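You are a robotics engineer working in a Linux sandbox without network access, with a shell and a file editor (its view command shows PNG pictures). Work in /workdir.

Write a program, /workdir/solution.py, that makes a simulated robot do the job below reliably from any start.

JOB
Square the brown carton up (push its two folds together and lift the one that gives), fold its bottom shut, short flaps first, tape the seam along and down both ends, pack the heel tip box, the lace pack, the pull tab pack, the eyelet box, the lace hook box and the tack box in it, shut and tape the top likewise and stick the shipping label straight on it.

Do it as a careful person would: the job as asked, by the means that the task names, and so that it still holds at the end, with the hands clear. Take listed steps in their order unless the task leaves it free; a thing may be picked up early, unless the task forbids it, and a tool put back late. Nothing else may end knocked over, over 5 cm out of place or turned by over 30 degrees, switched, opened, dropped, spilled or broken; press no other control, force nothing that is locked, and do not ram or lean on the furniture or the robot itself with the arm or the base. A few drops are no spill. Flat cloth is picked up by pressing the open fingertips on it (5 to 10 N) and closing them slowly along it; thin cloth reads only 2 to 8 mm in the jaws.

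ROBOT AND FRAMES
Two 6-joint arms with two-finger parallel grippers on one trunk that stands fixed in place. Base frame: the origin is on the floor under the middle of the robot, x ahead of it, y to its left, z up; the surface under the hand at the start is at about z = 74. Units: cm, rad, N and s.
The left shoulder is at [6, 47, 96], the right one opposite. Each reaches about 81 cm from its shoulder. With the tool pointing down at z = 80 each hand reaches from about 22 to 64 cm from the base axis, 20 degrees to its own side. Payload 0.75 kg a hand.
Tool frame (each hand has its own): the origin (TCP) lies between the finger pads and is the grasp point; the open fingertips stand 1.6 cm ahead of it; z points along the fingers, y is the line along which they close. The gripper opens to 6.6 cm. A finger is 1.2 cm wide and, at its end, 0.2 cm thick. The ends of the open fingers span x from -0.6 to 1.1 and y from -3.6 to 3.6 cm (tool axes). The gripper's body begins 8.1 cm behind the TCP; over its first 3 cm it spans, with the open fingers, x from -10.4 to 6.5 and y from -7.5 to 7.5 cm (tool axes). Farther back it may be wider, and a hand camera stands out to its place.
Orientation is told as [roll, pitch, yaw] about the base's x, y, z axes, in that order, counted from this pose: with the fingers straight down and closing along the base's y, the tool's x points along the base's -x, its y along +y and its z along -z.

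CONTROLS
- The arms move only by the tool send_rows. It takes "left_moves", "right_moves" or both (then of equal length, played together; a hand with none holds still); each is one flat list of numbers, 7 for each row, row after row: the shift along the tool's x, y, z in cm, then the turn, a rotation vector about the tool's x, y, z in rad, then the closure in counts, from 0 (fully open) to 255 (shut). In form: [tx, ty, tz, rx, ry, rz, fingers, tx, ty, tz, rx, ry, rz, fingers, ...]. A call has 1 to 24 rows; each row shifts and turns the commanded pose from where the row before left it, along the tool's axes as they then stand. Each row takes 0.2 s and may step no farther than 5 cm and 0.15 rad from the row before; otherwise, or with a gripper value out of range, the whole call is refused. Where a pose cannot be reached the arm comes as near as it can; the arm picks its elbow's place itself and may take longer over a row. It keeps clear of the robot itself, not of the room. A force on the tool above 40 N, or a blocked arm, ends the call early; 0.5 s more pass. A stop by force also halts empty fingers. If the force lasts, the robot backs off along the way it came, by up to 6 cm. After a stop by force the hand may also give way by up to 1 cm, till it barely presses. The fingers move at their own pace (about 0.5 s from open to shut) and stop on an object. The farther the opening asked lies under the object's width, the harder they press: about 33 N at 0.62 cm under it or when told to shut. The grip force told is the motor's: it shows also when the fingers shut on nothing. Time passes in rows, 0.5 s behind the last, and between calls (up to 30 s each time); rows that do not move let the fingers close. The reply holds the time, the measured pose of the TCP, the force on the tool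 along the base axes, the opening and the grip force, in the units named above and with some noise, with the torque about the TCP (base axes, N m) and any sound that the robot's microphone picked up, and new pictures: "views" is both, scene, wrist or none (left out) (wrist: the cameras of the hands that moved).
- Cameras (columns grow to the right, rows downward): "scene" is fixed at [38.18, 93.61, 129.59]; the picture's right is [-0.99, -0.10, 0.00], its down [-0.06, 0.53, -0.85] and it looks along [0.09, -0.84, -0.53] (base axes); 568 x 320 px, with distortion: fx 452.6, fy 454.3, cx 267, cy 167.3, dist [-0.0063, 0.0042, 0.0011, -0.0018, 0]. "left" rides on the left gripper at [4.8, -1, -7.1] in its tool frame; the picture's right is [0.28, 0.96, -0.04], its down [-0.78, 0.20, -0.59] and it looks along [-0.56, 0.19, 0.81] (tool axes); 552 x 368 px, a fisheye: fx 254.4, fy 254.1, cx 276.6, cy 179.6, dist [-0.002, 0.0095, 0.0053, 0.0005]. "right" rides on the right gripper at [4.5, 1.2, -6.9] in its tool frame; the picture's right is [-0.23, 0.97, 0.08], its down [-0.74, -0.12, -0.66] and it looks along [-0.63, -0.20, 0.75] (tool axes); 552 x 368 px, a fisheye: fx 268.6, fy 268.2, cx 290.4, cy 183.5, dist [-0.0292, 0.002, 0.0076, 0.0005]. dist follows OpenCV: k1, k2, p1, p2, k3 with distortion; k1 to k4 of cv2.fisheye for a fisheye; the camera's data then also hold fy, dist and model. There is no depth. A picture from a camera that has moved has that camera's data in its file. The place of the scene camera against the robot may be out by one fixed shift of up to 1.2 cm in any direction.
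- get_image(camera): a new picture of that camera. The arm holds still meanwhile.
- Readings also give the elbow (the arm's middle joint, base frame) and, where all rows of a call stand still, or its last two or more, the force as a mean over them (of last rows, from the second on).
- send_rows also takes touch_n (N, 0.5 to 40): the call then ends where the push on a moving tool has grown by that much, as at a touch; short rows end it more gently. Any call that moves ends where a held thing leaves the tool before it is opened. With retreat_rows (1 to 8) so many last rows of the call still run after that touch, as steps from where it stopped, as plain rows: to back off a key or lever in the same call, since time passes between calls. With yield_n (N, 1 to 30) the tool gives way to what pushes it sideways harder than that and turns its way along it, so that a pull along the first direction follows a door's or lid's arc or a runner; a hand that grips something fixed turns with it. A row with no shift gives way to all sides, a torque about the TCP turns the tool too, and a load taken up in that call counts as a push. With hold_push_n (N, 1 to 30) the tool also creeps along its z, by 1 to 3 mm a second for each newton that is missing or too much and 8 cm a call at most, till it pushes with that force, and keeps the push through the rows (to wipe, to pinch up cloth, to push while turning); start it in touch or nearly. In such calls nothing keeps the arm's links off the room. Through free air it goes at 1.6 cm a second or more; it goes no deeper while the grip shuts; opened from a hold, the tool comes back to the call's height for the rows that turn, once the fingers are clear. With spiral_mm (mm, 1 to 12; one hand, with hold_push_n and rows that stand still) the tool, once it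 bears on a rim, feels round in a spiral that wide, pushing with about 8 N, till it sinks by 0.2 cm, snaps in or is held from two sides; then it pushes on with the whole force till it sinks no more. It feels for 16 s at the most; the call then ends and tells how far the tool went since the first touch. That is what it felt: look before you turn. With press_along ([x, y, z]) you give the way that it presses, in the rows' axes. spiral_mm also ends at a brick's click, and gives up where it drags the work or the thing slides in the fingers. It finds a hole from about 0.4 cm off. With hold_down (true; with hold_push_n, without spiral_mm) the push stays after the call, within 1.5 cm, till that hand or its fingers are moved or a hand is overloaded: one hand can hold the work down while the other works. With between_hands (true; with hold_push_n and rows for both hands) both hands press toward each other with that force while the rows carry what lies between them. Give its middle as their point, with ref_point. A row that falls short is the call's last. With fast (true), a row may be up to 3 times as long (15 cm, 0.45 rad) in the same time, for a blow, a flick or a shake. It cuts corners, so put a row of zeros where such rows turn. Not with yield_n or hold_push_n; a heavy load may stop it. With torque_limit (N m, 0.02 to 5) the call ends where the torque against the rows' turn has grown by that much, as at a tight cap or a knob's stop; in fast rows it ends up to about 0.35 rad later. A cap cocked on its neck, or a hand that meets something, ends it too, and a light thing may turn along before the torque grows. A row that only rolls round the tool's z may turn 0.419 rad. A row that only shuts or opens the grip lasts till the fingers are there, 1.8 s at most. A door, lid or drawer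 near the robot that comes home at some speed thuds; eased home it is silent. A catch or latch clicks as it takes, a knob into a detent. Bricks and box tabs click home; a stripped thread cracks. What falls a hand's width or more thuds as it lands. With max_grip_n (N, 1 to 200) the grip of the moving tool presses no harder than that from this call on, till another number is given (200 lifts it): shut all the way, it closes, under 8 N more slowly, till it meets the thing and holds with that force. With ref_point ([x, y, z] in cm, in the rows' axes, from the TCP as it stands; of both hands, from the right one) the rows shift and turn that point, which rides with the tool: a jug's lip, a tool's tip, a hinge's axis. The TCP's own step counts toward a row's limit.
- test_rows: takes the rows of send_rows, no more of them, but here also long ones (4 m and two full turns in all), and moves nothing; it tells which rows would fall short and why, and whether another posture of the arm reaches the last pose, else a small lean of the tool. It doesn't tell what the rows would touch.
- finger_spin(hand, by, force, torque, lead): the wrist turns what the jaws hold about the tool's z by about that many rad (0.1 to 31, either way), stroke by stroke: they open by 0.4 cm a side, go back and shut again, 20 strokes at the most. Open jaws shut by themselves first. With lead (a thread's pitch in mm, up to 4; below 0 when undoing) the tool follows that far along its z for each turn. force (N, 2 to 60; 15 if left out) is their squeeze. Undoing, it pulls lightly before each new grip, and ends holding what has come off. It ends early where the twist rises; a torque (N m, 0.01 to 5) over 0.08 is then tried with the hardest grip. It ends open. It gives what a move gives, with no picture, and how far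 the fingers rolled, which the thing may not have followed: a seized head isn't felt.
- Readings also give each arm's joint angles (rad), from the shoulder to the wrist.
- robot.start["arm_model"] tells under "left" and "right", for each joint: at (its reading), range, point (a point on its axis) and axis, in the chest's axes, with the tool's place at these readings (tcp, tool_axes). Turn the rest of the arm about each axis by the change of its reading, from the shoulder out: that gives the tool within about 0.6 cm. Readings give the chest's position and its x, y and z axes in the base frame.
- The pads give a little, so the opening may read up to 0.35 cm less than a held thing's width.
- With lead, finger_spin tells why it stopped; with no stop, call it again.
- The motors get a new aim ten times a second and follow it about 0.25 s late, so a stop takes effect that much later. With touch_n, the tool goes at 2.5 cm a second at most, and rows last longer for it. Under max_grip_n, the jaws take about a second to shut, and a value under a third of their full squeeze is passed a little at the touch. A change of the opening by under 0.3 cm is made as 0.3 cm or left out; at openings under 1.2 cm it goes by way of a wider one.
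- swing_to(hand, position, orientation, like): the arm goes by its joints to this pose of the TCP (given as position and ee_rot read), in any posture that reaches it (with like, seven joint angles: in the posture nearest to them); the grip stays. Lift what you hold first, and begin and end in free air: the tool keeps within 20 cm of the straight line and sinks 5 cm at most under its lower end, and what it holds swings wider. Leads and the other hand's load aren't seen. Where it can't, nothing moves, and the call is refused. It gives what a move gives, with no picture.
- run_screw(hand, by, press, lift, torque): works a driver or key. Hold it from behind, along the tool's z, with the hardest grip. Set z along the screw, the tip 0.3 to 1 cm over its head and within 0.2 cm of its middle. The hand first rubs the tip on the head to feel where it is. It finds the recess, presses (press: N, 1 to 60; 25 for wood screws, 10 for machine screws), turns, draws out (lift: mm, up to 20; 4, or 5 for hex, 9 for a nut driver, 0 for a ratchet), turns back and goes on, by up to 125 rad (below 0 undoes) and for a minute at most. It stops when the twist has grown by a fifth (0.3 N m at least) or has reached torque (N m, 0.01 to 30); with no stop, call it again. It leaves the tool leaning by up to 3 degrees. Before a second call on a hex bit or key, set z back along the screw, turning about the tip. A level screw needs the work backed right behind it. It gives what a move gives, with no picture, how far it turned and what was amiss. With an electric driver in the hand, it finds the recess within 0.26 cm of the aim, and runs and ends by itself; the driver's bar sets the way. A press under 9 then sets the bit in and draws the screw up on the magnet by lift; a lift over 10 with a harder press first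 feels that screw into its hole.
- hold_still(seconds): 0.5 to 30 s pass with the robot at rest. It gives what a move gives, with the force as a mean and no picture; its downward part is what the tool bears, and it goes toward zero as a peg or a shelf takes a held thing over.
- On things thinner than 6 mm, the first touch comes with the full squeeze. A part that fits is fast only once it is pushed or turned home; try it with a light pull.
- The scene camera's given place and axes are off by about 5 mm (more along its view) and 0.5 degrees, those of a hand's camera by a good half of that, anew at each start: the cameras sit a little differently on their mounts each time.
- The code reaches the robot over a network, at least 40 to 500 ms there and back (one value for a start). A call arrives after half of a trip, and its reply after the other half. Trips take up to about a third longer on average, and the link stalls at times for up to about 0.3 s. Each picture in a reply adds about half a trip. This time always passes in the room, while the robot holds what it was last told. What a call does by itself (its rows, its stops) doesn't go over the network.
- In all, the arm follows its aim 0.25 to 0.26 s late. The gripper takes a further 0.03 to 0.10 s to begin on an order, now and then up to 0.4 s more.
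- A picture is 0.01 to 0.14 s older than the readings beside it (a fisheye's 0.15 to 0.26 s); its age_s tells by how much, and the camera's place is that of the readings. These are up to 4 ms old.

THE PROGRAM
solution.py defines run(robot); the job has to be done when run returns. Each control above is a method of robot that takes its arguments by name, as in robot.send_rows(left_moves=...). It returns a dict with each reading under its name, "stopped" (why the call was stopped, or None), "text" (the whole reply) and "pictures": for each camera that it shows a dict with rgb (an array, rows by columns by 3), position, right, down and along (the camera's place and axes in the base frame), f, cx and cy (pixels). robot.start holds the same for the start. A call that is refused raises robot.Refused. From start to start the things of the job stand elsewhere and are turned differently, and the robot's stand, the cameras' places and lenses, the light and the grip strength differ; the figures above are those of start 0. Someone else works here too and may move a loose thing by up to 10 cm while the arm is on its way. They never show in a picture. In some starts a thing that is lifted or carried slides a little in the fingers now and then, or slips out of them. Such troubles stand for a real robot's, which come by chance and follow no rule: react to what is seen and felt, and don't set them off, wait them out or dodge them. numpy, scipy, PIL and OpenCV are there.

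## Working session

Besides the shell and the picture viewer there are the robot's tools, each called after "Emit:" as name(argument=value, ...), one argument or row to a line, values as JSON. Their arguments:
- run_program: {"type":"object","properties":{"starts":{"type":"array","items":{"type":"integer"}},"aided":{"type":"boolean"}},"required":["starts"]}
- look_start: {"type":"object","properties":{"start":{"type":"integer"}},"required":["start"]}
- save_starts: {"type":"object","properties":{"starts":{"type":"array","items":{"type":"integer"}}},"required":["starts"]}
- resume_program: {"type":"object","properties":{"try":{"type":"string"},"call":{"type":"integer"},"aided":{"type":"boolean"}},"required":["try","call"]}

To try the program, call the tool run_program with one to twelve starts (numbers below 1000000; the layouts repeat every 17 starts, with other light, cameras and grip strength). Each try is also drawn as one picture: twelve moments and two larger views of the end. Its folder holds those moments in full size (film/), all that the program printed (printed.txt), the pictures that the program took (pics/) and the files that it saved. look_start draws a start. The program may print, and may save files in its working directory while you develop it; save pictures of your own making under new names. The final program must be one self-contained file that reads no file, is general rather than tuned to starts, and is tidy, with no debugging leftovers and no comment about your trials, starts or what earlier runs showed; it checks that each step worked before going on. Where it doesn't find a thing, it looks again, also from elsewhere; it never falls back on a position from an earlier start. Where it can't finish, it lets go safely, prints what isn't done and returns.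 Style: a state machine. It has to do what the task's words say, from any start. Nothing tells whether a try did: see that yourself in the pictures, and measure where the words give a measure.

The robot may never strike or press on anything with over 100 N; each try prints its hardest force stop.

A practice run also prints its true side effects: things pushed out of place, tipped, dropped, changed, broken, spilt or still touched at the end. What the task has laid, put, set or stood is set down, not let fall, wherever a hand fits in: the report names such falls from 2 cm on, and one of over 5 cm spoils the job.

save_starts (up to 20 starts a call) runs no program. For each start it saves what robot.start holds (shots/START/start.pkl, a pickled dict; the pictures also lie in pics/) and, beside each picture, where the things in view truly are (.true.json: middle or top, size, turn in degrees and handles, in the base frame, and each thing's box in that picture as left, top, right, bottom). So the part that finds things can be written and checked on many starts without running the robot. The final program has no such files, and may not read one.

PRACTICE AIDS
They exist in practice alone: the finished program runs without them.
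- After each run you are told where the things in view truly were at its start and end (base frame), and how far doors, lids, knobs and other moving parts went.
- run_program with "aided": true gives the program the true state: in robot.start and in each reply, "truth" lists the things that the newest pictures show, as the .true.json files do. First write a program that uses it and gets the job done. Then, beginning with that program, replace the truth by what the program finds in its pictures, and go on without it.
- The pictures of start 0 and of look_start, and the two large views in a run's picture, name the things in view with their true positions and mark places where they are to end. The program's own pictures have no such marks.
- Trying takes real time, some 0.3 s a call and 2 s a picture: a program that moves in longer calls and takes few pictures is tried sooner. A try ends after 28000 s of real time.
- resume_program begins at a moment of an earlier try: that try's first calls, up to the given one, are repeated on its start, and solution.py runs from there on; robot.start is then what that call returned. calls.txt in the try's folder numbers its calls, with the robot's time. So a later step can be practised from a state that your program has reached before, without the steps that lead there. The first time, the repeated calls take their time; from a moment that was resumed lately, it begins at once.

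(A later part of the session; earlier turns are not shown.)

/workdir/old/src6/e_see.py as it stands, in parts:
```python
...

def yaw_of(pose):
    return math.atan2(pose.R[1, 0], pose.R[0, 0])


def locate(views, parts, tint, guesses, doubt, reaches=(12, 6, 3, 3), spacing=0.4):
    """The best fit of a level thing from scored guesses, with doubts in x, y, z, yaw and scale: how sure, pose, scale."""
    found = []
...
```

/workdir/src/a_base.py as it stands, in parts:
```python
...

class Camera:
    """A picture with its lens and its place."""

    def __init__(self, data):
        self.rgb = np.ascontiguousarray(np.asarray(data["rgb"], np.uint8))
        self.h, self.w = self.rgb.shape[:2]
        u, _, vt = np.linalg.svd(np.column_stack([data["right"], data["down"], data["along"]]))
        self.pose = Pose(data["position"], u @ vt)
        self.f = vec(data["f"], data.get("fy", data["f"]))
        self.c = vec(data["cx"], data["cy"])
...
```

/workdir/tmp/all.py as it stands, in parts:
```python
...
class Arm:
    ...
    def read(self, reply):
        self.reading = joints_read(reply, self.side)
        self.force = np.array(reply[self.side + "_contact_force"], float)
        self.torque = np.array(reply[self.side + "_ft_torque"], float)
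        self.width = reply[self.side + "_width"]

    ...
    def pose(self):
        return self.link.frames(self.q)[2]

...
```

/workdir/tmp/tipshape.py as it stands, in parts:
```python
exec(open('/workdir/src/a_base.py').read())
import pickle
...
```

```bash
cd /workdir && cat src/g_fold.py
```

```text
class Mover(Watcher):
    """Bringing the carton to a place where the hands have room for the next step."""
    FLAT_SITE, FOLDING_SITE, PACKING_SITE, TAPING_SITE = (44, 4, -90), (43, 0, -90), (41, 8, -78), (42, -10, -35)

    def cost_at(self, carton, planners):
        was, self.carton, cost = self.carton, carton, 0.0
        for planner in planners:
            cost += planner().cost if cost < self.LIMIT else 0
        self.carton = was
        return cost

    def leeway(self, carton):
        """How far a carton is from the nearest thing, or from hanging too far over the table's edge."""
        boxes = carton.boxes()
        spots = np.array(list(itertools.product(np.linspace(-1, 1, 9), [0], np.linspace(-1, 1, 4))))
        points = boxes.p[:, None] + np.einsum("bij,bcj->bci", boxes.R, spots * boxes.half[:, None])
        inside = min(cv2.pointPolygonTest(self.outline, (x, y), True) for x, y, _ in boxes.corners()[:4, [0, 1]].reshape(-1, 3))
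        return min(Boxes(sum(self.things.values(), [])).distance(points).min(), inside + 2.5)

    def plan_shift(self, there):
        stages = [self.carton.toward(there, s) for s in np.linspace(0, 1, 5)]
        if not there.stands():
            return self.plan_drag(stages)
        upright = [k for k in range(4) if abs(there.upper_folds()[k]) < 0.25]
        if self.carton.corner != there.corner:
            return self.plan_each({arm: self.pinches(stages, [self.carton.short_toward(arm)], [0]) for arm in self.arms.values()},
                                  without=["carton"], width=4)
        if FRONT in upright or BACK in upright:
            ways = self.pinches(stages, [k for k in upright if k in (FRONT, BACK)], (-8, -4, 0, 4, 8))
            bias = [3 * (1 + way[1].R[2, 2]) + 0.05 * norm(way[1].p - self.carton.middle()) - 0.6 for way in ways]
            return min(self.plan(arm, ways, bias, without=["carton"], width=4) for arm in self.arms.values())
        return self.plan_carry(stages)

    def plan_drag(self, stages):
        """Both hands press on the flat carton."""
        def hands(carton, above, dip):
            frame = Pose((*carton.middle()[:2], self.table + 2 * CARD + above), rz(wrap(yaw_of(carton.pose) + SQUARE, math.pi)))
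            return tuple(frame * tips((0, 11 * s, 0), aim(-90 * s, dip), 0.25) for s in (1, -1))

        ways = [[hands(stages[0], 5, dip)] + [hands(carton, -0.9, dip) for carton in stages] + [hands(stages[-1], 5, dip)] for dip in (84, 77)]
        return self.plan_both(ways, touch=["table"], without=["carton"], width=6.6)

    @staticmethod
    def pinches(stages, flaps, places):
        """Ways for a hand that comes from above round an upright flap."""
        stages = [(stages[0], 6)] + [(carton, 0) for carton in stages] + [(stages[-1], 6)]
        return [[carton.crease(k, carton.upper_folds()[k]) * tips((along, 0, FLAP - 3.3 + above), ry(rad(180 + tilt)) @ rz(rad(spin)))
                 for carton, above in stages] for k in flaps for along in places for tilt in range(-45, 46, 15) for spin in (0, 180)]

    def plan_carry(self, stages):
        """Both open hands astride two opposite upright edges."""
        def hands(carton, loose, dip, spin, diagonal):
            frame = Pose((*carton.middle()[:2], max(carton.middle()[2] - 1, self.table + 6)), rz(yaw_of(carton.pose) + half_turn))
            headings = [90 + 90 * s - 45 * diagonal for s in (-1, 1)]
            return tuple(frame * tips((s * (LONG / 2 + CARD), -s * diagonal * (SHORT / 2 + CARD), 0), aim(heading, dip, spin), 0.25)
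                         .moved(rz(rad(heading))[:, 0] * (3.3 - loose)) for s, heading in zip((-1, 1), headings))

        half_turn = math.pi * (stages[2].pose.R[1, 0] > 0)
        ways = [[hands(stages[0], 6, *hold)] + [hands(carton, -0.6, *hold) for carton in stages] + [hands(stages[-1], 6, *hold)]
                for hold in itertools.product((15, 30, 45), (0, 180), (1, -1))]
        return self.plan_both(ways, without=["carton"], width=6.6)

    def bring_to_site(self, usual, *planners, corner=None):
        """Move the carton, if that serves the steps to come or it has to be given another corner. Tells whether it was moved."""
        stray = lambda off: (off[0] / 10) ** 2 + (off[1] / 12) ** 2 + (off[2] / 30) ** 2
        shape = Carton(self.carton.pose, corner or self.carton.corner, self.carton.folds)
        yaw = yaw_of(shape.pose) + wrap(rad(usual[2]) - yaw_of(shape.pose), math.pi)
        least, best, tries = math.inf if corner else self.cost_at(self.carton, planners) - 1, None, 0
        for off in sorted(itertools.product(range(-9, 10, 3), range(-15, 16, 3), range(-40, 41, 10)), key=stray):
            if stray(off) + 1 + tries / 25 > least or tries > 120:
                break
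            there = shape.at(usual[0] + off[0], usual[1] + off[1], yaw + rad(off[2]))
            if all(self.leeway(self.carton.toward(there, s)) > min(1.5, self.leeway(self.carton) + 2 * s - 0.7) for s in (1, 0.5, 0.25, 0.75)):
                tries += 1
                cost = stray(off) + self.cost_at(there, planners)
                plan = self.plan_shift(there) if cost < least else None
                if plan and plan.cost < self.LIMIT and cost + plan.cost / 2 < least:
                    least, best = cost + plan.cost / 2, (plan, there)
        if best:
            self.shift(*best)
        return bool(best)

    def shift(self, plan, there):
        pinched = plan.width < 6
        self.begin(plan, gap(plan.width))
        self.confirm_carton()
        self.follow(plan, 1, 2, pace=1.2)
        self.set_grip(plan.ways, SHUT if pinched else OPEN)
        self.carton = there
        self.follow(plan, 2, -1, pace=0.9)
        self.set_grip(plan.ways, gap(plan.width))
        self.follow(plan, -1, pace=1.2)
        self.see_carton()


def wall_hold(frame, span, dips=(0, 0)):
    """Both hands with the open fingertips on two walls; the frame has x from the first one to the second, z along the tips."""
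    hands = []
    for side, dip in zip((-1, 1), dips):
        R = axes(vec(-side * math.cos(rad(dip)), -math.sin(rad(dip)), 0), y=vec(0, 0, side))
        hands.append(frame * tips((side * span / 2, 0, 0), R, -0.25))
    return tuple(hands)


class Folder(Mover):
    """Opening, turning and folding the carton."""
    SKID = 8
    CREASING = ((0, 4), (0, 1), (20, 0), (40, 0), (60, 0), (80, 0), (95, 0), (103, 0), (80, 0), (55, 1), (40, 4))

    def along_carton(self):
        """The arm at the carton's left wall and the one at its right wall."""
        return (self.left, self.right)[::1 if self.carton.pose.R[1, 0] < 0 else -1]

    def opened(self):
        return Carton(self.carton.pose * Pose((self.SKID, 0, 0)), rad(80))

    def at_folds(self, corner, foot=0.0, deep=0.0, push=0.0, lifts=(-0.25, 0.0), dip=67):
        """One hand as a stop at the fold that stays down, and one astride the fold that gives, its lower finger so deep under it."""
        site = Pose((*self.carton.pose(-LONG / 2, SHORT / 2, 0)[:2], self.table), rz(yaw_of(self.carton.pose)))
        c, s = math.cos(rad(corner)), math.sin(rad(corner))
        fold = vec(foot + LONG + (SHORT - deep) * c + CARD * s - push, 0, CARD + (SHORT - deep) * s - CARD * c + lifts[1])
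        return (site * tips((foot, 0, CARD + lifts[0]), aim(0, dip), -0.25),
                site * tips(fold, aim(180, np.interp(corner, (90, 140), (70, 60)), 90), 0.25, -3.3))

    def plan_opening(self):
        way = [self.at_folds(2, -1, 0, -2, (7, 7)), self.at_folds(0, -1, 0, -2.3, (-0.25, -0.5))]
        way += [self.at_folds(corner, foot, deep, push, dip=dip) for corner, foot, dip, deep, push in (
            (20, 0, 67, 0, 3.5), (35, 0, 65, 0, 2.4), (50, 2, 58, 0, 1.5), (65, 6, 50, 0, 1.2), (80, self.SKID, 42, 0.5, 1.0), (94, self.SKID, 35, 1.3, 0.8))]
        way += [(self.at_folds(0, foot, lifts=(lift, 0), dip=44)[0], way[-1][1]) for foot, lift in ((2, 4), (-14, 20))]
        way += [(way[-1][0], self.at_folds(corner, self.SKID, deep, push)[1]) for corner, deep, push in (
            (104, 1.1, 0.7), (116, 0.6, 0.5), (126, 0.2, 0.3), (134, 0, 0.2), (130, 0, 0.2), (110, 0, 0.2), (100, -0.5, 0), (85, -4, 0))]
        return self.plan_both([way], arms=self.along_carton(), touch=["table", "board"], without=["carton"], width=6.6, margin=1.5)

    def open_up(self):
        """Push the folds together, lift the one that gives, and bend the creases past square so that they stay."""
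        plan, flat = self.plan_opening(), self.carton
        stop, lifter = arms = self.along_carton()
        squeeze = lambda: (lifter.pose.p - lifter.goal.p - stop.pose.p + stop.goal.p) @ flat.pose.R[:, 0]
        play = lambda pairs, pace: self.go(dict(zip(arms, map(list, zip(*pairs)))), pace=pace)
        self.begin(plan, OPEN)
        self.confirm_carton()
        self.follow(plan, 1, 2, pace=1.2)
        floor = lifter.pose(0.25, -3.3, TIP)[2] - self.table
        for high, push in ((0.75, 3.8), (0.5, 4.4), (1.0, 4.4)):
            play([self.at_folds(0, 0, 0, -1, (-0.3, floor + high))], 1.2)
            self.settle(lifter, within=0.1)
            play([self.at_folds(0, 0, 0, 2.4, (-0.3, floor + high))], 0.6)
            print("   pinch", floor, squeeze())
            if squeeze() < 0.7:
                continue
            rising = [self.at_folds(corner, 0, 0, push - less, (-0.3, floor + 0.8)) for corner, less in ((3, 0.8), (10, 0))]
            rising += list(zip(*plan.ways.values()))[2:4]
            play(rising[:1], 0.5)
            play(rising[1:], 0.8)
            print("   given", squeeze())
            if squeeze() < 3.1:
                break
            play(rising[::-1], 2.0)
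        else:
            raise Setback("the fold does not give")
        self.carton = self.opened()
        self.follow(plan, 4, 8, pace=1.2)
        self.follow(plan, 8, 10)
        self.follow(plan, 10, 14, pace=1.2)
        self.wait(5)
        self.follow(plan, 14, pace=1.2)
        self.see_carton(flat)

    def plan_standing(self):
        """The open tube is squeezed between its short walls till its corners stop, and tipped onto its top flaps."""
        tube = self.carton if self.carton.corner > 0.2 else self.opened()
        site = Pose((*tube.middle()[:2], self.table), rz(yaw_of(tube.pose)))

        def hold(corner, slant, dips=(5, 5), loose=0.0, lift=0.0, tipped=0.0):
            offset = np.interp(corner, (120, 135), (10.5, 14))
            line = rz(rad(slant))[:2, :2] @ (LONG * math.sin(rad(corner)) + 2 * CARD + loose, offset + LONG * math.cos(rad(corner)))
            tilt = math.degrees(math.atan2(line[1], line[0]))
            z = RIM[FRONT] + FLAP if tipped else LONG / 2 * math.sin(rad(corner - 90 - slant)) + SHORT / 2 * math.cos(rad(slant))
            frame = Pose(site(0, 0, z + lift), site.R @ rx((1 - tipped) * SQUARE) @ rz(rad(tilt)))
            return wall_hold(frame, norm(line), (dips[0] + tilt, dips[1] - tilt))

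        now = math.degrees(tube.corner)
        way = [hold(now, now - 90, (32, 20), loose, lift) for loose, lift in ((8, 8), (3, 0), (0, 0))]
        way += [hold(90, 0, (30, 20)), hold(100, 8, (28, 20)), hold(115, 8, (20, 15)), hold(128, 8, (10, 10)), hold(135, 8)]
        way += [hold(135, 8, lift=lift, tipped=s) for s, lift in ((0.05, 7), (0.3, 10), (0.5, 10), (0.75, 7.5), (1, 2.5), (1, 0))]
        way += [hold(c, slant, (5, 5), loose, lift, 1) for c, slant, loose, lift in ((115, 0, 0, 0), (100, -8, 0, 0), (90, -12, 2, 0), (90, -12, 8, 5))]
        return self.plan_both([way], arms=self.along_carton(), touch=["table"], without=["carton"], width=6.6, margin=1.5)

    def stand_up(self):
        plan, tube = self.plan_standing(), self.carton
        self.begin(plan, OPEN)
        self.confirm_carton()
        self.follow(plan, 1, 8, pace=0.7)
        self.follow(plan, 8, 13, pace=1.5)
        self.carton = Carton(standing(self.table, BOTTOM), rad(100)).at(*(tube.middle() - 3 * tube.pose.R[:, 2])[:2], yaw_of(tube.pose) - rad(18))
        self.follow(plan, 13, pace=0.8)
        self.see_carton(tube)

    def on_flap(self, k, fold, dip, spin, off=0.0, skew=0.0, reach=6.0, along=0.0):
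        """The fingertips on the outer face of an upper flap."""
        out = self.carton.crease(k).R[:, 1]
        return tips(self.carton.crease(k, rad(fold))(along, CARD / 2 + off, reach),
                    aim(math.degrees(math.atan2(-out[1], -out[0])) + skew, dip, spin), 0.25)

    def overfold(self):
        """How far the short flaps are bent in so that they stay down; the goods leave less room for it."""
        return 142 if self.carton.upper_end() == BOTTOM else 122

    def plan_short(self):
        stages = [(0, 4), (0, 1)] + [(fold, 0) for fold in np.linspace(15, self.overfold(), 8)]
        ways = {arm: [[self.on_flap(self.carton.short_toward(arm), fold, np.interp(fold, (0, 130), (40, dip)), spin, off, skew, 5.6) for fold, off in stages]
                      for dip in (65, 75, 85) for spin in (0, 180) for skew in (0, -12, 12)] for arm in self.arms.values()}
        for way in sum(ways.values(), []):
            way.append(way[-1].ahead(-15))
        return self.plan_each(ways, touch=["carton"], without=self.carton.upper_parts()[1::2], width=6.6, margin=1.0)

    def fold_short(self):
        plan = self.plan_short()
        self.begin(plan, OPEN)
        self.confirm_carton()
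        self.follow(plan, 1, -1, pace=1.0)
        self.carton.upper_folds()[1::2] = rad(0.6 * self.overfold())
        self.wait(10)
        self.follow(plan, -1)
        self.see_carton()

    def pushes(self, k, stages, places):
        return [[self.on_flap(k, fold, np.interp(fold, (0, 90), dips), spin, off, skew, along=along) for fold, off in stages]
                for dips in ((15, 40), (25, 60)) for spin in (0, 90, 180, 270) for skew in (-50, -25, 0, 25, 50) for along in places]

    def plan_tuck(self):
        """One hand holds both short flaps down while the other folds a long flap over them."""
        carton, plans = self.carton, []
        for holder, k in itertools.product(self.arms.values(), (FRONT, BACK)):
            lid = Pose(carton.lid().p, axes(UP, y=-carton.crease(k).R[:, 1]))
            sweep = [(carton.crease(k, rad(fold)).ahead(FLAP / 2), (LONG / 2, CARD / 2, FLAP / 2)) for fold in range(0, 91, 15)]
            wedges = [[lid * tips((0, y, z), aim(-90, dip, spin + twist), 0.25) for z in (11, 4, -2)]
                      for y in (2.8, 3.5, 4.2) for dip in (84, 90, 96) for spin in (0, 180) for twist in (0, -10, 10)]
            hold = self.plan(holder, wedges, margin=1.2, without=carton.upper_parts()[1::2], width=6.6, extra=sweep)
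            if hold.cost < self.LIMIT:
                push = self.plan(self.other(holder), self.pushes(k, self.CREASING, (-7, 7)), touch=["carton"], without=carton.upper_parts(),
                                 width=0, other=hold.angles[holder][-1])
                hold = Plan(hold.cost + push.cost, {**hold.ways, **push.ways}, {**hold.angles, **push.angles}, k)
            plans.append(hold)
        return min(plans)

    def tuck(self):
        plan = self.plan_tuck()
        self.begin(plan, OPEN, SHUT)
        self.confirm_carton()
        (holder, wedge), (folder, push) = plan.ways.items()
        self.go({holder: wedge[1:]}, pace=1.2)
        self.go({folder: push[1:-3]}, pace=0.8)
        self.carton.upper_folds()[[LEFT, RIGHT, plan.choice]] = np.radians((87, 87, 52))
        self.wait(8)
        self.go({holder: wedge[1::-1]})
        self.go({folder: push[-3:]})
        self.see_carton()

    def plan_long(self):
        """Both long flaps are pressed down; one that has been folded before goes ahead and steadies the carton."""
        ways = {}
        for arm in self.arms.values():
            k = self.carton.facing(0, arm.link.sign)
            ahead = self.carton.upper_folds()[k] > 0.5
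            stages = ((35, 4), (50, 0), (75, 0)) + ((103, 0),) * 8 + self.CREASING[-3:] if ahead else self.CREASING[:1] * 3 + self.CREASING
            ways[arm] = self.pushes(k, stages, [0])
        slant = [abs(skew) / 50 + 0.6 * (spin % 180 > 0) for _ in range(2) for spin in (0, 90, 180, 270) for skew in (-50, -25, 0, 25, 50)]
        return self.plan_each(ways, bias=slant, touch=["carton"], without=self.carton.upper_parts(), width=1.5)

    def fold_long(self):
        plan = self.plan_long()
        self.begin(plan, gap(1.5))
        self.confirm_carton()
        self.follow(plan, 1, -3, pace=1.0)
        self.carton.upper_folds()[:] = np.radians((53, 88, 53, 88))
        self.wait(8)
        self.follow(plan, -3)
        self.see_carton()

    def plan_turning(self):
        """Both hands press on the short walls and turn the carton about its long axis."""
        first = Pose(self.carton.middle() - UP * 2, rz(wrap(yaw_of(self.carton.pose) + SQUARE, math.pi) - SQUARE))
        profile = first.inv()(self.carton.boxes().corners().reshape(-1, 3))

        def hands(spin, way, angle, loose, lift):
            R = rx(rad(angle * way))
            frame = Pose((*first.p[:2], self.table + lift - (profile @ R[2]).min()), first.R @ R)
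            lean = ry(rad(np.interp(angle, (45, 170), (-6, 10))))
            return tuple(frame * tips((s * (LONG / 2 + CARD + loose), 0, 0), aim(90 + 90 * s, 0, s * way * spin) @ lean) for s in (-1, 1))

        stages = [(0, 4, 0), (0, 0.5, 0), (0, -0.9, 0)] + [(angle, -0.9, 2.3) for angle in (0, 20, 45, 70, 90, 120, 150, 180)]
        stages += [(180, -0.9, 0), (180, 1, 0), (180, 4, 2)]
        ways = [[hands(spin, way, *stage) for stage in stages] for spin in (135, 150, 165) for way in (1, -1)]
        return self.plan_both(ways, without=["carton"], width=6.6, margin=1.5)

    def turn_over(self):
        plan, was = self.plan_turning(), self.carton
        self.begin(plan, OPEN)
        self.confirm_carton()
        self.follow(plan, 1, 3, pace=1.0)
        self.follow(plan, 3, -2, pace=1.0)
        self.carton = Carton(standing(self.table, TOP), SQUARE, was.folds).at(*was.site())
        self.follow(plan, -2, pace=1.0)
        self.see_carton(was)
```

```bash
cd /workdir && cat src/h_job.py
```

```text
def on_tape_line(lid, s, lean, press):
    """Pose of the gun with its roller so far along the tape's line from the lid's middle, leaning back and pressed in."""
    beyond = abs(s) - (LONG / 2 + CARD)
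    bend, off = np.clip(beyond / 2, 0, 1) * SQUARE, ROLLER - press
    roller = vec(np.sign(s) * (min(abs(s), LONG / 2 + CARD) + off * math.sin(bend)), 0, off * math.cos(bend) - max(beyond - 2, 0))
    return lid * Pose(roller, axes(vec(0, 1, 0), x=vec(-math.sin(rad(lean)), 0, -math.cos(rad(lean)))))


def gun_grasp(dip=41, along=-17.3, deep=-1.9):
    """The hand on the gun's handle; the gun hangs in the fingers till the handle's end bears on the hand."""
    return tips((along, HANDLE[1], deep), aim(0, dip, 180))


class Taper(Folder):
    """Working with the tape gun."""
    FAR_HALF = ((-19, 0, -2.5), (-19, 0, 2.0), (-15, 0, 2.0), (-14.4, 0, 0.5), (-13.2, 0, -0.3), (-11.3, 0, -0.3), (-11.3, 0, 1.3), (0, 0, 1.3))
    NEAR_HALF = ((0, 0, 1.3), (6, 0, 1.3), (11, 10, 1.3), (11.5, 15, -0.3), (13.4, 35, -0.5), (15.2, 52, -0.5), (15.2, 52, 2.0), (19.5, 52, 2.2),
                 (19.5, 40, 2.0), (19.5, 30, 1.8), (19.5, 30, -3), (19, 38, -8))

    def __init__(self, robot):
        super().__init__(robot)
        self.gun = self.gun_home = self.grasp = None

    def note_gun(self, pose):
        self.gun, self.things["gun"] = pose, gun_parts(pose)

    def hold_gun(self, grasp):
        self.grasp, gun = grasp, grasp.inv()
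        self.right.carry(np.c_[gun(GUN_BALLS[:, :3]), GUN_BALLS[:, 3]], (0.5, gun(-11, 4.5, -0.3)), gun.R[:, 2])

    def plan_at_gun(self, gun, heights):
        dips = (50, 56, 62, 68, 74, 80)
        return self.plan(self.right, [[(gun * gun_grasp(dip)).moved(UP * above) for above in heights] for dip in dips],
                         [dip / 20 - 2.5 for dip in dips], touch=["gun", "table"], width=5, margin=1.5)

    def take_gun(self):
        arm = self.right
        finder = lambda views, span: find_gun(views, vec(*self.gun(ROLL_AXLE)[:2], self.table), span)
        self.note_gun(self.search("tape gun", arm, self.gun(-17, 5, 0), 27, finder)[0])
        plan = self.plan_at_gun(self.gun, (7, 0, 14))
        self.begin(plan, gap(5))
        self.confirm("tape gun", arm, self.gun, GUN_RED, RED)
        self.gun_home = self.gun_home or self.gun
        self.follow(plan, 1, 2, pace=1.2)
        self.settle(arm)
        self.set_grip([arm], SHUT)
        if not 1.2 < arm.width < 3:
            raise Setback("the hand has missed the tape gun")
        del self.things["gun"]
        self.hold_gun(gun_grasp())
        self.follow(plan, 2, pace=0.8)

    def see_grasp(self):
        """Show the gun to the left hand's camera, to learn how it hangs in the fingers."""
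        arm = self.right
        shown = [[Pose((x, y, self.table + z), rz(rad(yaw))) * Pose(-ROLL_AXLE) * self.grasp]
                 for x in (40, 46) for y in (8, 0) for z in (24, 32) for yaw in (40, 60, 80)]
        self.begin(self.plan(arm, shown, margin=4), pace=2.5)
        hub = (arm.pose * self.grasp.inv())(-15, 5, 0)
        views = [self.look((self.left, hub, 24, sight))[0] for sight in ((0.6, -0.5, -0.7), (-0.1, -0.6, -0.8))]
        held = lambda x: gun_grasp(*x[:3]) * Pose((0, x[3], 0), rz(x[4]) @ rx(x[5]))
        shape = lambda x: Boxes((arm.pose * held(x).inv() * part, half) for part, half in GUN_RED)
        fit = max((Fit(views, shape, (dip, -17.3, -1.9, 0, 0, 0), (8, 0.3, 0.3, 0.1, 0.02, 0.02), RED, 0.4, 0.8).run(20, 12, 6, 3, 3)
                   for dip in (41, 55)), key=lambda fit: fit.share)
        print("   grasp", fit.x, fit.share)
        if fit.share < 0.4:
            raise Setback("the tape gun is not in the hand as it should be")
        self.hold_gun(held(fit.x))

    def put_gun_back(self):
        arm, grasp = self.right, self.grasp
        arm.carry()
        plan = self.plan_at_gun(self.gun_home, (14, 7, 0, 8))
        self.hold_gun(grasp)
        self.begin(plan, pace=2.5)
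        self.follow(plan, 1, 3, pace=0.6)
        self.note_gun(self.gun_home)
        self.gun_home = self.grasp = None
        arm.carry()
        self.set_grip([arm], gap(5))
        self.follow(plan, 3)

    def plan_tape(self, half, holds, width):
        """The gun's way over one half of the seam, with the best of these holds for the left hand."""
        lid, grasp = self.carton.lid(), self.grasp
        self.hold_gun(grasp or gun_grasp())
        way = [on_tape_line(lid, *stage) * self.grasp for stage in half[:1] * 2 + half]
        ways = {self.left: [[(lid * hold).moved(UP * above) for above in (9 if width else 4, 4) + (-1.7,) * len(half)] for hold in holds], self.right: [way]}
        plans = [self.rated(arm, ways[arm], touch=["carton"], without=self.carton.upper_parts() + ["gun"], width=opening, margin=1.5)
                 for arm, opening in ((self.left, width), (self.right, 2))]
        plan = self.best_together(itertools.product(*plans), 3)
        if not grasp:
            self.grasp = None
            self.right.carry()
        return plan

    def plan_far_half(self):
        holds = [tips((7, 0, 0), aim(180 + skew, dip, spin), 0.25) for dip in (60, 50, 40) for spin in (0, 180) for skew in (0, -15)]
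        return self.plan_tape(self.FAR_HALF, holds, 6.6)

    def plan_near_half(self):
        holds = [tips((x, -6.3, 0), aim(heading, dip, spin), 0.25)
                 for x in (5, 1) for heading in (90, 115, 140) for dip in (35, 50) for spin in (0, 90, 180, 270)]
        return self.plan_tape(self.NEAR_HALF, holds, 0)

    def run_tape(self):
        """Tape up the far end, along the seam and down the near end, while the left hand holds the flaps and the carton."""
        left, right = self.left, self.right
        far = self.plan_far_half()
        self.begin(far, OPEN, SHUT, pace=2.5)
        self.confirm_carton()
        self.follow(far, 1, 3, pace=1.0)
        self.carton.upper_folds()[:] = SQUARE
        near = self.plan_near_half()
        if near.cost > self.LIMIT:
            raise Setback("the hands have no room for the near end of the tape")
        self.follow(far, 3, 4, pace=0.5)
        self.follow(far, 4, pace=0.5)
        self.go({left: far.ways[left][1:2]})
        self.travel({left: near.angles[left][0]}, SHUT)
        self.go({left: near.ways[left][2:3]}, pace=1.0)
        self.go({right: near.ways[right][3:-4]}, pace=0.5)
        self.go({right: near.ways[right][-4:-2]}, pace=0.5)
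        self.go({right: near.ways[right][-2:]}, pace=0.7)
        self.go({left: near.ways[left][1:2]})

    def tape_seen(self, views):
        """The share of the seam, and of the strip down each end, that the pictures show under tape."""
        lid, shares = self.carton.lid(), []
        for view in views:
            view.hide(self.carton.boxes())
        for first, last in ((-11, 11), (-16.5, -14.5), (14.5, 16.5)):
            strip = np.array([[on_tape_line(lid, s, 0, ROLLER - 0.1)(0, 0, y) for s in np.linspace(first, last, 12)] for y in (-0.8, 0.8)])
            shares.append(float((plan_view(views, strip, TAPE) > plan_view(views, strip, CARDBOARD)).mean()))
        return shares


class Packer(Taper):
    """Putting the goods in and the label on."""
    SLOTS = {"heel tip box": (1, 1), "lace pack": (1, -1), "pull tab pack": (-1, 1), "eyelet box": (-1, -1), "lace hook box": (0, 1), "tack box": (0, -1)}

    def __init__(self, robot):
        super().__init__(robot)
        self.scale = 1.0
        self.packed = {}
        self.label = None
        self.carried = None

    def half_of(self, name):
        return vec(*ITEMS[name][0]) * self.scale / 2

    def note_item(self, name, foot):
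        self.things[name] = [(foot.ahead(self.half_of(name)[2]), self.half_of(name))]

    def floor(self):
        """Frame on the carton's floor, with x along it and away from the left shoulder."""
        along = self.carton.pose.R[:, 0] * np.sign(self.carton.pose.R[:, 0] @ (self.carton.middle() - self.left.link.shoulder))
        return Pose((*self.carton.middle()[:2], self.table + 2 * CARD), axes(UP, x=along))

    def slot(self, name):
        """How far along its row an item goes: to an end wall, or midway between its neighbours."""
        end, row = self.SLOTS[name]
        if end:
            return self.packed.get(name) or end * (LONG / 2 - 0.5 - self.half_of(name)[0])
        return sum(self.slot(other) - side * self.half_of(other)[0] for other, (side, r) in self.SLOTS.items() if side and r == row) / 2

    def plans_in(self, name):
        """Ways to set an item down in its slot, each with the tilt in the fingers that it asks for."""
        floor, half, x, row = self.floor(), self.half_of(name), self.slot(name), self.SLOTS[name][1]

        def inside(share, above, lean, spin, roll=20):
            R = rx(rad(roll * row)) @ aim(0, 90 - lean, spin)
            return floor * tips((share * x, 11 * R[1, 2], max(2 * half[2] - 1.9, 0.7) + 0.34 * half[1] + above), R, 0.25)

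        puts = list(itertools.product(range(-44, 45, 4), (0, 180)))
        ways = [[inside(0.4, 20, max(lean, 12), spin, 8), inside(0.8, 8, max(lean, 0.7 * lean), spin), inside(0.92, 2.5, lean, spin), inside(1, 0, lean, spin)]
                for lean, spin in puts]
        plans = self.rated(self.left, ways, margin=1.2, touch=["carton", "table"], width=2 * half[1] + 0.9)
        return [(plan, -lean if spin else lean) for plan, (lean, spin) in zip(plans, puts)]

    def plan_packing(self):
        return max(min(self.plans_in(name))[0] for name in self.SLOTS if name not in self.packed)

    def pack_item(self, name):
        """Take an item by its long sides and set it down in its slot."""
        arm, half = self.left, self.half_of(name)
        foot = self.things[name][0][0].ahead(-half[2]).p
        self.note_item(name, self.search(name, arm, foot, 22, lambda views, span: find_item(views, name, foot, span, self.scale))[0])
        item = self.things[name][0][0]
        picks = list(itertools.product(range(-54, 55, 9), (0, 180), (0, -8, 8, -16, 16, -26, 26)))
        grasps = [item * tips((0, 0, max(half[2] - 1.9, 0.7 - half[2]) + abs(roll) / 25), aim(heading, 90 - tilt) @ rx(rad(roll)), 0.25)
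                  for tilt, heading, roll in picks]
        takes = self.rated(arm, [[grasp.ahead(-2).moved(UP * 4), grasp] for grasp in grasps], [abs(roll) / 7 + (tilt / 60) ** 2 for tilt, _, roll in picks],
                           1.0, touch=["table", "board"], without=[name], width=min(2 * half[1] + 1.4, 6.6))
        take, (put, _) = min(itertools.product(takes, self.plans_in(name)),
                             key=lambda pair: pair[0].cost + pair[1][0].cost + ((picks[pair[0].choice][0] - pair[1][1]) / 18) ** 2)
        print("   pack", name, picks[take.choice], _, take.cost, put.cost)
        if put.cost > self.LIMIT:
            raise Setback("the hand does not reach into the carton")
        self.begin(take, gap(take.width))
        self.confirm(name, arm, item, [(Pose(), half)], edge_tint(name))
        self.follow(take, 1, pace=1.0)
        self.settle(arm, within=0.25)
        self.go({arm: [(None, SHUT)]}, max_grip_n=15)
        if abs(arm.width - 2 * half[1]) > 1.2:
            raise Setback("the hand has missed the " + name)
        held = take.ways[arm][1].inv() * item
        arm.carry(np.array([(*held(s * (half[0] - half[1]), 0, 0), half[1] * 1.15) for s in (-1, 1)]), (0.1, held.p))
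        self.carried = name, take, self.things.pop(name)
        self.follow(take, 0, 1)
        self.begin(put, pace=3.0)
        self.confirm_carton()
        self.follow(put, 1, 3, pace=1.2)
        self.settle(arm, within=0.25)
        self.follow(put, 3, pace=0.8)
        self.carried = None
        arm.carry()
        self.set_grip([arm], gap(arm.width + 0.9), max_grip_n=200)
        self.go({arm: [put.ways[arm][3].ahead(-2.5)] + put.ways[arm][1::-1]})

    def see_inside(self, name):
        """Look into the carton for an item, and note where it lies."""
        for sight in (-UP, self.floor().R @ (-0.25 * np.sign(self.slot(name)), 0, -1)):
            views = self.look((self.left, self.floor().p, 33, sight))
            self.see_carton(views=views + self.pictures("scene"))
            views[0].hide(self.carton.boxes())
            sure, foot, _ = find_item(views, name, self.floor().p, 9, self.scale, edge_tint(name))
            print("   inside", name, sure, self.floor().inv() * foot, self.slot(name))
            if sure > 0.3:
                self.packed[name] = self.floor().inv()(foot.p)[0]
                self.things.pop(name, None)
                return True
        return False

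    def note_label(self, pose):
        self.label, self.things["feeder"] = pose, [(pose * Pose((2.6, 0, -0.05 - FEEDER[2])), FEEDER)]

    def take_label(self):
        """Pinch the label's free end and peel it off the feeder. Gives the spin of the hand on it."""
        arm = self.right
        self.note_label(self.search("shipping label", arm, self.label.p, 24, lambda views, span: find_label(views, self.label.p, span))[0])
        stages = ((-10, 1.2), (-4.4, 0), (-4.4, 1), (-4.6, 3), (-5.5, 6), (-8, 9), (-12, 12))
        holds = list(itertools.product((15, 20, 25, 30, 35), (90, 270)))
        ways = [[self.label * tips((x, 0, z), aim(0, *hold), 0.25) for x, z in stages] for hold in holds]
        plan = self.plan(arm, ways, [abs(dip - 20) / 10 + self.plan_label(spin).cost / 2 for dip, spin in holds], touch=["feeder"], width=3, margin=1.2)
        self.begin(plan, gap(3))
        self.confirm("shipping label", arm, self.label, [(Pose(), LABEL)], GREY)
        self.settle(arm)
        self.follow(plan, 1, 2, pace=1.0)
        self.settle(arm)
        self.set_grip([arm], SHUT)
        self.follow(plan, 2, pace=0.6)
        up = vec(0, np.sign(arm.pose.R[2, 1]), 0)
        arm.carry(np.array([(x, -up[1] * z / 4, z + TIP, 2.2) for x in (-2, 2) for z in (3, 8)]), up=up)
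        return holds[plan.choice][1]

    def label_places(self):
        """Where the leaflet shows the label: along the seam, in the middle of a long flap."""
        return [self.carton.lid() * Pose((0, y, 0), rz(yaw)) for y in (3.9, -3.9) for yaw in (math.pi, 0)]

    def plan_label(self, spin=270):
        """The right hand lays the label down from its far end on, while the left one holds the carton."""
        lid, plans = self.carton.lid(), []
        stages = ((-2.5, 10), (-2.2, 6.5), (-3.2, 4.5), (-4, 2.5), (-4.3, 1.3), (-5.4, 1.3), (-6.5, 1.3), (-9, 2), (-10, 8))
        for number, place in enumerate(self.label_places()):
            lays = [[place * tips((x, 0, z), aim(0, dip, spin), 0.25) for x, z in stages] for dip in (28, 35)]
            holds = [[tips(2.15 * lid.p - 1.15 * place.p + UP * above, lid.R @ aim(heading, dip, roll), 0.25) for above in (4,) + (-1.2,) * 8]
                     for heading in (90, 115, 140) for dip in (35, 50, 65) for roll in (90, 270)]
            plans.append(self.plan_each({self.left: holds, self.right: lays}, touch=["carton"], width=1.4))
            plans[-1].choice = number
        return min(plans)

    def lay_label(self, spin):
        plan = self.plan_label(spin)
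        self.begin(plan, SHUT, pace=2.5)
        self.confirm_carton()
        self.follow(plan, 1, 2, pace=1.0)
        self.settle(self.right)
        self.follow(plan, 2, 5, pace=0.5)
        self.right.carry()
        self.label = self.label_places()[plan.choice]
        self.set_grip([self.right], gap(1.4))
        self.follow(plan, 5, 8, pace=0.4)
        self.follow(plan, 8)
        self.go({self.left: plan.ways[self.left][:1]})

    def press_label(self):
        ways = [[self.label * tips((x, 0, z), aim(heading, dip, spin), 0.25) for x in (3.8, 0, -3.8) for z in (3, -1.2, 3)]
                for heading in range(0, 360, 45) for dip in (70, 85) for spin in (0, 180)]
        plan = min(self.plan(arm, ways, touch=["carton"], width=3) for arm in self.arms.values())
        self.begin(plan, gap(3))
        for first in (0, 2, 5, 8):
            self.follow(plan, first, first + (3 if first else 2), pace=0.7)


class Job(Packer):
    """The job as a state machine: each state does a step, checks it, and names the state that comes next."""
    TRIES = 4

    def survey(self):
        self.things = {"unknown": [(Pose((60, 0, self.table)), (40, 90, 10)), (Pose((88, 0, self.table + 14)), (30, 50, 20))]}
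        self.carton, views = None, []
        for arm in self.arms.values():
            self.anchor(arm)
        for x, y, dip, spin in ((36, 42, 84, 0), (42, 38, 80, 150), (34, 15, 86, 0)):
            self.travel({arm: arm.link.postures(Pose((x, -arm.link.sign * y, 108), aim(0, dip, -arm.link.sign * spin)))[0] for arm in self.arms.values()}, OPEN)
            views += self.pictures(*SIDES, *["scene"] * (not views))
        score, guess = find_flat_carton(views, self.table)
        if score < 0.3:
            raise Setback("the flat carton is not to be seen")
        for arm in self.arms.values():
            views += self.look_round(arm, Carton(lying(*guess), FLAT).middle())
        fit = calibrate(views, self.eyes.values(), guess)
        print("   calibrated", score, fit.share, fit.x[:4], np.degrees(self.left.offsets), np.degrees(self.right.offsets))
        for arm in self.arms.values():
            self.anchor(arm)
        if fit.share < 0.7:
            raise Setback("the pictures of the flat carton do not agree")
        self.table, self.carton, self.views = fit.x[3], Carton(lying(*fit.x[:4]), FLAT), views
        return self.take_stock

    def take_stock(self):
        tint, self.outline = find_table_top(self.views, self.carton, self.table)
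        sure, leaflet, _ = find_leaflet(self.views, self.table, tint)
        if sure > 0.4:
            self.things["leaflet"] = [(leaflet * part * Pose((3, 0, 0)), np.add(half, (3, 0, 0))) for part, half in LEAFLET]
        board, scale = self.search("spares board", self.left, (50, 36, self.table), 38, lambda views, _: find_board(views, self.table), self.views)
        self.things["board"] = [(board.moved(-BOARD * UP), BOARD * scale)]
        near = vec(52, -28, self.table)
        self.note_gun(self.search("tape gun", self.right, near, 35, lambda views, _: find_gun(views, near, 30), self.views)[0])
        near = vec(66, -28, self.table + 2 * FEEDER[2])
        self.note_label(self.search("shipping label", self.right, near, 30, lambda views, _: find_label(views, near, 30), self.views)[0])
        views = [self.look((self.left, board.p, 32, sight))[0] for sight in ((0, 0, -1), (0.3, 0.6, -1), (0.3, -0.6, -1))]
        found = {name: self.search(name, self.left, board.p, 32, lambda views, span: find_item(views, name, board.p, span + 4), views) for name in ITEMS}
        self.scale = float(np.median([scale for _, scale in found.values()])) + 0.01
        for name, (foot, _) in found.items():
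            self.note_item(name, foot)
        del self.things["unknown"]
        return self.square_up

    def square_up(self):
        if self.carton.corner < 0.2:
            self.bring_to_site(self.FLAT_SITE, self.plan_opening, self.plan_standing)
            self.open_up()
        self.check(self.carton.corner > rad(55), "the carton has not stayed open")
        return self.stand

    def stand(self):
        if not self.carton.stands():
            self.stand_up()
        self.check(self.carton.stands(), "the carton does not stand")
        return self.shut_short_flaps

    def shut_short_flaps(self):
        if self.carton.upper_folds()[1::2].max() < 0.25:
            self.bring_to_site(self.FOLDING_SITE, self.plan_short, *[self.plan_tuck] * bool(self.taped), corner=None if self.taped else SQUARE)
            self.check(abs(self.carton.corner - SQUARE) < rad(4), "the carton is not square")
        self.fold_short()
        self.check(self.carton.upper_folds()[1::2].min() > rad(55), "a short flap has not stayed down")
        return self.shut_long_flaps

    def shut_long_flaps(self):
        if self.carton.upper_folds()[1::2].min() < rad(79) and self.carton.upper_folds()[::2].max() < 0.5:
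            self.bring_to_site(self.PACKING_SITE, self.plan_tuck)
            self.tuck()
        self.bring_to_site(self.TAPING_SITE, self.plan_far_half, self.plan_near_half, self.plan_long)
        self.fold_long()
        self.check(self.carton.upper_folds().min() > rad(35), "a flap has not stayed down")
        return self.tape

    def tape(self):
        self.take_gun()
        self.see_grasp()
        self.run_tape()
        self.put_gun_back()
        shares = self.tape_seen(self.see_carton())
        print("   tape", shares)
        self.check(self.carton.upper_folds()[::2].min() > rad(80), "the tape does not hold the flaps")
        self.carton.upper_folds()[:] = SQUARE
        self.taped.add(self.carton.upper_end())
        return self.stick_label if TOP in self.taped else self.turn

    def turn(self):
        if self.carton.upper_end() == BOTTOM:
            self.bring_to_site(self.PACKING_SITE, self.plan_turning)
            self.turn_over()
        self.check(self.carton.upper_end() == TOP, "the carton does not stand on its bottom")
        return self.pack

    def pack(self):
        name = next(name for name in ITEMS if name not in self.packed)
        self.bring_to_site(self.PACKING_SITE, self.plan_packing)
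        self.pack_item(name)
        self.check(self.see_inside(name), "the %s is not in the carton" % name)
        return self.pack if len(self.packed) < len(ITEMS) else self.shut_short_flaps

    def stick_label(self):
        self.bring_to_site(self.TAPING_SITE, self.plan_label)
        self.lay_label(self.take_label())
        self.press_label()
        return self.finish

    def finish(self):
        self.park(self.left, self.right)

    @staticmethod
    def check(holds, complaint):
        if not holds:
            raise Setback(complaint)

    def let_go(self):
        """Put down what the hands hold, and take them off what they touch."""
        if self.carried:
            name, take, self.things[name] = self.carried
            if self.left.width > 2:
                self.travel({self.left: take.angles[self.left][0]}, pace=3.0)
                self.follow(take, 1, pace=1.0)
            self.carried = None
        if self.grasp and self.right.width > 1.2:
            self.put_gun_back()
        self.grasp = None
        for arm in self.arms.values():
            arm.carry()
            self.move({arm: [(None, gap(arm.width + 1.5)), None, None]}, max_grip_n=200)
            away = arm.goal.ahead(-3).moved(UP * 2)
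            if arm.link.slack(arm.link.nearest(away, arm.goal_q)) > 0.03:
                self.move({arm: [away]}, pace=1.0)

    def run(self):
        state, setbacks, shaken = self.survey, 0, False
        while state:
            try:
                if shaken:
                    self.let_go()
                    if self.carton:
                        self.see_carton()
                state, setbacks, shaken = self.enter(state), 0, False
            except (Setback, self.robot.Refused) as trouble:
                setbacks, shaken = setbacks + 1, True
                self.report(state, trouble)
                if setbacks == self.TRIES:
                    return

    def enter(self, state):
        return state()

    def report(self, state, trouble):
        print("%s: %s" % (state.__name__, trouble))
```

```bash
cd /workdir && python3 - <<'E'
s=open('src/a_base.py').read()
s=s.replace('''class Camera:
''','''def yaw_of(pose):
    return math.atan2(pose.R[1, 0], pose.R[0, 0])


class Camera:
''',1)
open('src/a_base.py','w').write(s)
E
cat tmp/L.py | head -50; time python3 dry.py 0 2>&1 | tail -70
```

```text
import sys,glob,os,pickle
_src=''.join(open(f).read() for f in sorted(glob.glob('/workdir/src/[a-h]_*.py'))+['/workdir/exp/dev.py'])
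open('/workdir/tmp/all.py','w').write(_src)
exec(compile(_src,'/workdir/tmp/all.py','exec'))
del print
def survey_dir(k): return '/workdir/runs/07%d_start%d'%(k>11,k)
def load_pics(d):
    P=pickle.load(open(d+'/pics.pkl','rb')); T={}
    for p in P:
        for t in p['truth'] or (): T.setdefault(t['name'],t)
    return P,T
def montage(I,cols,out='/workdir/tmp/m.png',s=1.0):
    I=[cv2.resize(np.ascontiguousarray(i),None,fx=s,fy=s,interpolation=cv2.INTER_AREA if s<1 else cv2.INTER_CUBIC) for i in I]; h=max(i.shape[0] for i in I); w=max(i.shape[1] for i in I)
    M=np.zeros((h*((len(I)-1)//cols+1),w*cols,3),np.uint8)
    for k,i in enumerate(I): M[k//cols*h:k//cols*h+i.shape[0],k%cols*w:k%cols*w+i.shape[1]]=i if i.ndim==3 else i[...,None]
    cv2.imwrite(out,M[...,::-1])
def load_views(d):
    P,T=load_pics(d); arms={k:a for k,a in dec(P[0]['arms']).items()}
    for a in arms.values(): a.offsets=np.zeros(6)
    eyes={k:Eye(arms.get(k)) for k in ('left','right','scene')}; V=[]
    for p in P:
        A=dec(p['arms'])
        for k,a in arms.items(): a.reading,a.width,a.load=A[k].reading,A[k].width,A[k].load
        v=View(p['data'],eyes[p['cam']],arms.values()); v.name=p['cam']; v.A=A.get(p['cam']); v.P=p; V.append(v)
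    return V,T,eyes,arms
def calibrated(k):
    V,T,eyes,arms=load_views(survey_dir(k)); x,cast=pickle.load(open('/workdir/tmp/cal.pkl','rb'))[k]
    for i,n in enumerate(('left','right','scene')): eyes[n].mount=x[4+6*i:10+6*i]; eyes[n].cast=cast[n]
    for i,n in enumerate(SIDES): arms[n].offsets=x[22+6*i:28+6*i]
    for v in V:
        v.place(); A=dec(v.P['arms'])
        for n,a in arms.items(): a.reading,a.width=A[n].reading,A[n].width
        v.cover=v.robot_depth(arms.values())
    return V,T,eyes,arms,x
def draw(v,B,col=(255,0,0),im=None):
    im=v.rgb.copy() if im is None else im; i,l,uv,n,b=B.contour(v,.5); ok=v.shows(B.place(i,l))
    for p in uv[ok]: im[int(p[1]+.5),int(p[0]+.5)]=col
    return im
#### layout 0
== square_up #0 t0 real0 cpu1
   #0 begin open_up cost 5.5 choice 0 ['l', 'r']
   pinch -0.5000000000000142 1.4528596616945306
   given 1.4534214401791337
== stand #14 t37 real1 cpu1
   #14 begin stand_up cost 0.2 choice 0 ['l', 'r']
== shut_short_flaps #19 t60 real1 cpu2
   shift to [ 43.    -0.   -90.01]
   #19 begin shift cost 0.3 choice 5 ['l', 'r']
   #26 begin fold_short cost 1.2 choice 15 ['l', 'r']
== shut_long_flaps #31 t107 real2 cpu3
   shift to [ 39.  -7. -25.]
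   #31 begin shift cost 0.3 choice 7 ['r']
   #37 begin fold_long cost 1.0 choice 33 ['l', 'r']
== tape #41 t140 real8 cpu9
   #41 begin take_gun cost 2.2 choice 4 ['r']
   #46 begin run_tape cost 0.3 choice 5 ['l', 'r']
   #62 begin put_gun_back cost 2.0 choice 5 ['r']
   tape []
== turn #67 t237 real9 cpu10
   shift to [ 38.     8.   -88.01]
   #67 begin shift cost 0.9 choice 4 ['l', 'r']
   #75 begin turn_over cost 1.0 choice 5 ['l', 'r']
== pack #81 t284 real10 cpu11
   pack heel tip box (-18, 0, 0) -20 0.3130873473579936 0.33307019665620013
   #81 begin pack_item cost 0.3 choice 56 ['l']
   #86 begin pack_item cost 0.3 choice 33 ['l']
== pack #91 t312 real10 cpu11
   pack lace pack (-18, 0, 0) -24 0.3084996443397777 0.4538181498650016
   #91 begin pack_item cost 0.3 choice 56 ['l']
   #95 begin pack_item cost 0.5 choice 35 ['l']
== pack #100 t335 real10 cpu11
   pack pull tab pack (-27, 180, -16) -24 3.128998871196196 0.2034058537467627
   #100 begin pack_item cost 3.1 choice 52 ['l']
   #105 begin pack_item cost 0.2 choice 10 ['l']
== pack #110 t363 real10 cpu11
   pack eyelet box (-18, 180, 0) -20 0.14195209356047547 0.5821552854631141
   #110 begin pack_item cost 0.1 choice 63 ['l']
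   #114 begin pack_item cost 0.6 choice 12 ['l']
== pack #119 t387 real11 cpu11
   pack lace hook box (18, 180, 0) 12 0.15739932491693306 0.04535321421159541
   #119 begin pack_item cost 0.2 choice 119 ['l']
   #123 begin pack_item cost 0.0 choice 28 ['l']
== pack #128 t409 real11 cpu12
   pack tack box (9, 180, 0) 8 0.10920320767989841 0.02947619243437199
   #128 begin pack_item cost 0.1 choice 105 ['l']
   #132 begin pack_item cost 0.0 choice 26 ['l']
== shut_short_flaps #137 t432 real11 cpu12
   #137 begin fold_short cost 0.5 choice 0 ['l', 'r']
== shut_long_flaps #141 t453 real12 cpu13
   #141 begin tuck cost 0.5 choice 2 ['l', 'r']
   shift to [ 42.  -4. -35.]
   #148 begin shift cost 0.3 choice 6 ['l']
   #154 begin fold_long cost 1.8 choice 34 ['l', 'r']
== tape #160 t523 real21 cpu22
   #160 begin take_gun cost 2.2 choice 4 ['r']
   #165 begin run_tape cost 0.2 choice 0 ['l', 'r']
   #181 begin put_gun_back cost 2.0 choice 5 ['r']
   tape []
== stick_label #186 t619 real22 cpu22
   #186 begin take_label cost 2.8 choice 7 ['r']
   #191 begin lay_label cost 1.3 choice 0 ['l', 'r']
   #200 begin press_label cost 0.1 choice 6 ['r']
== finish #206 t679 real22 cpu23
real	0m23.274s
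user	0m22.824s
sys	0m0.212s
```

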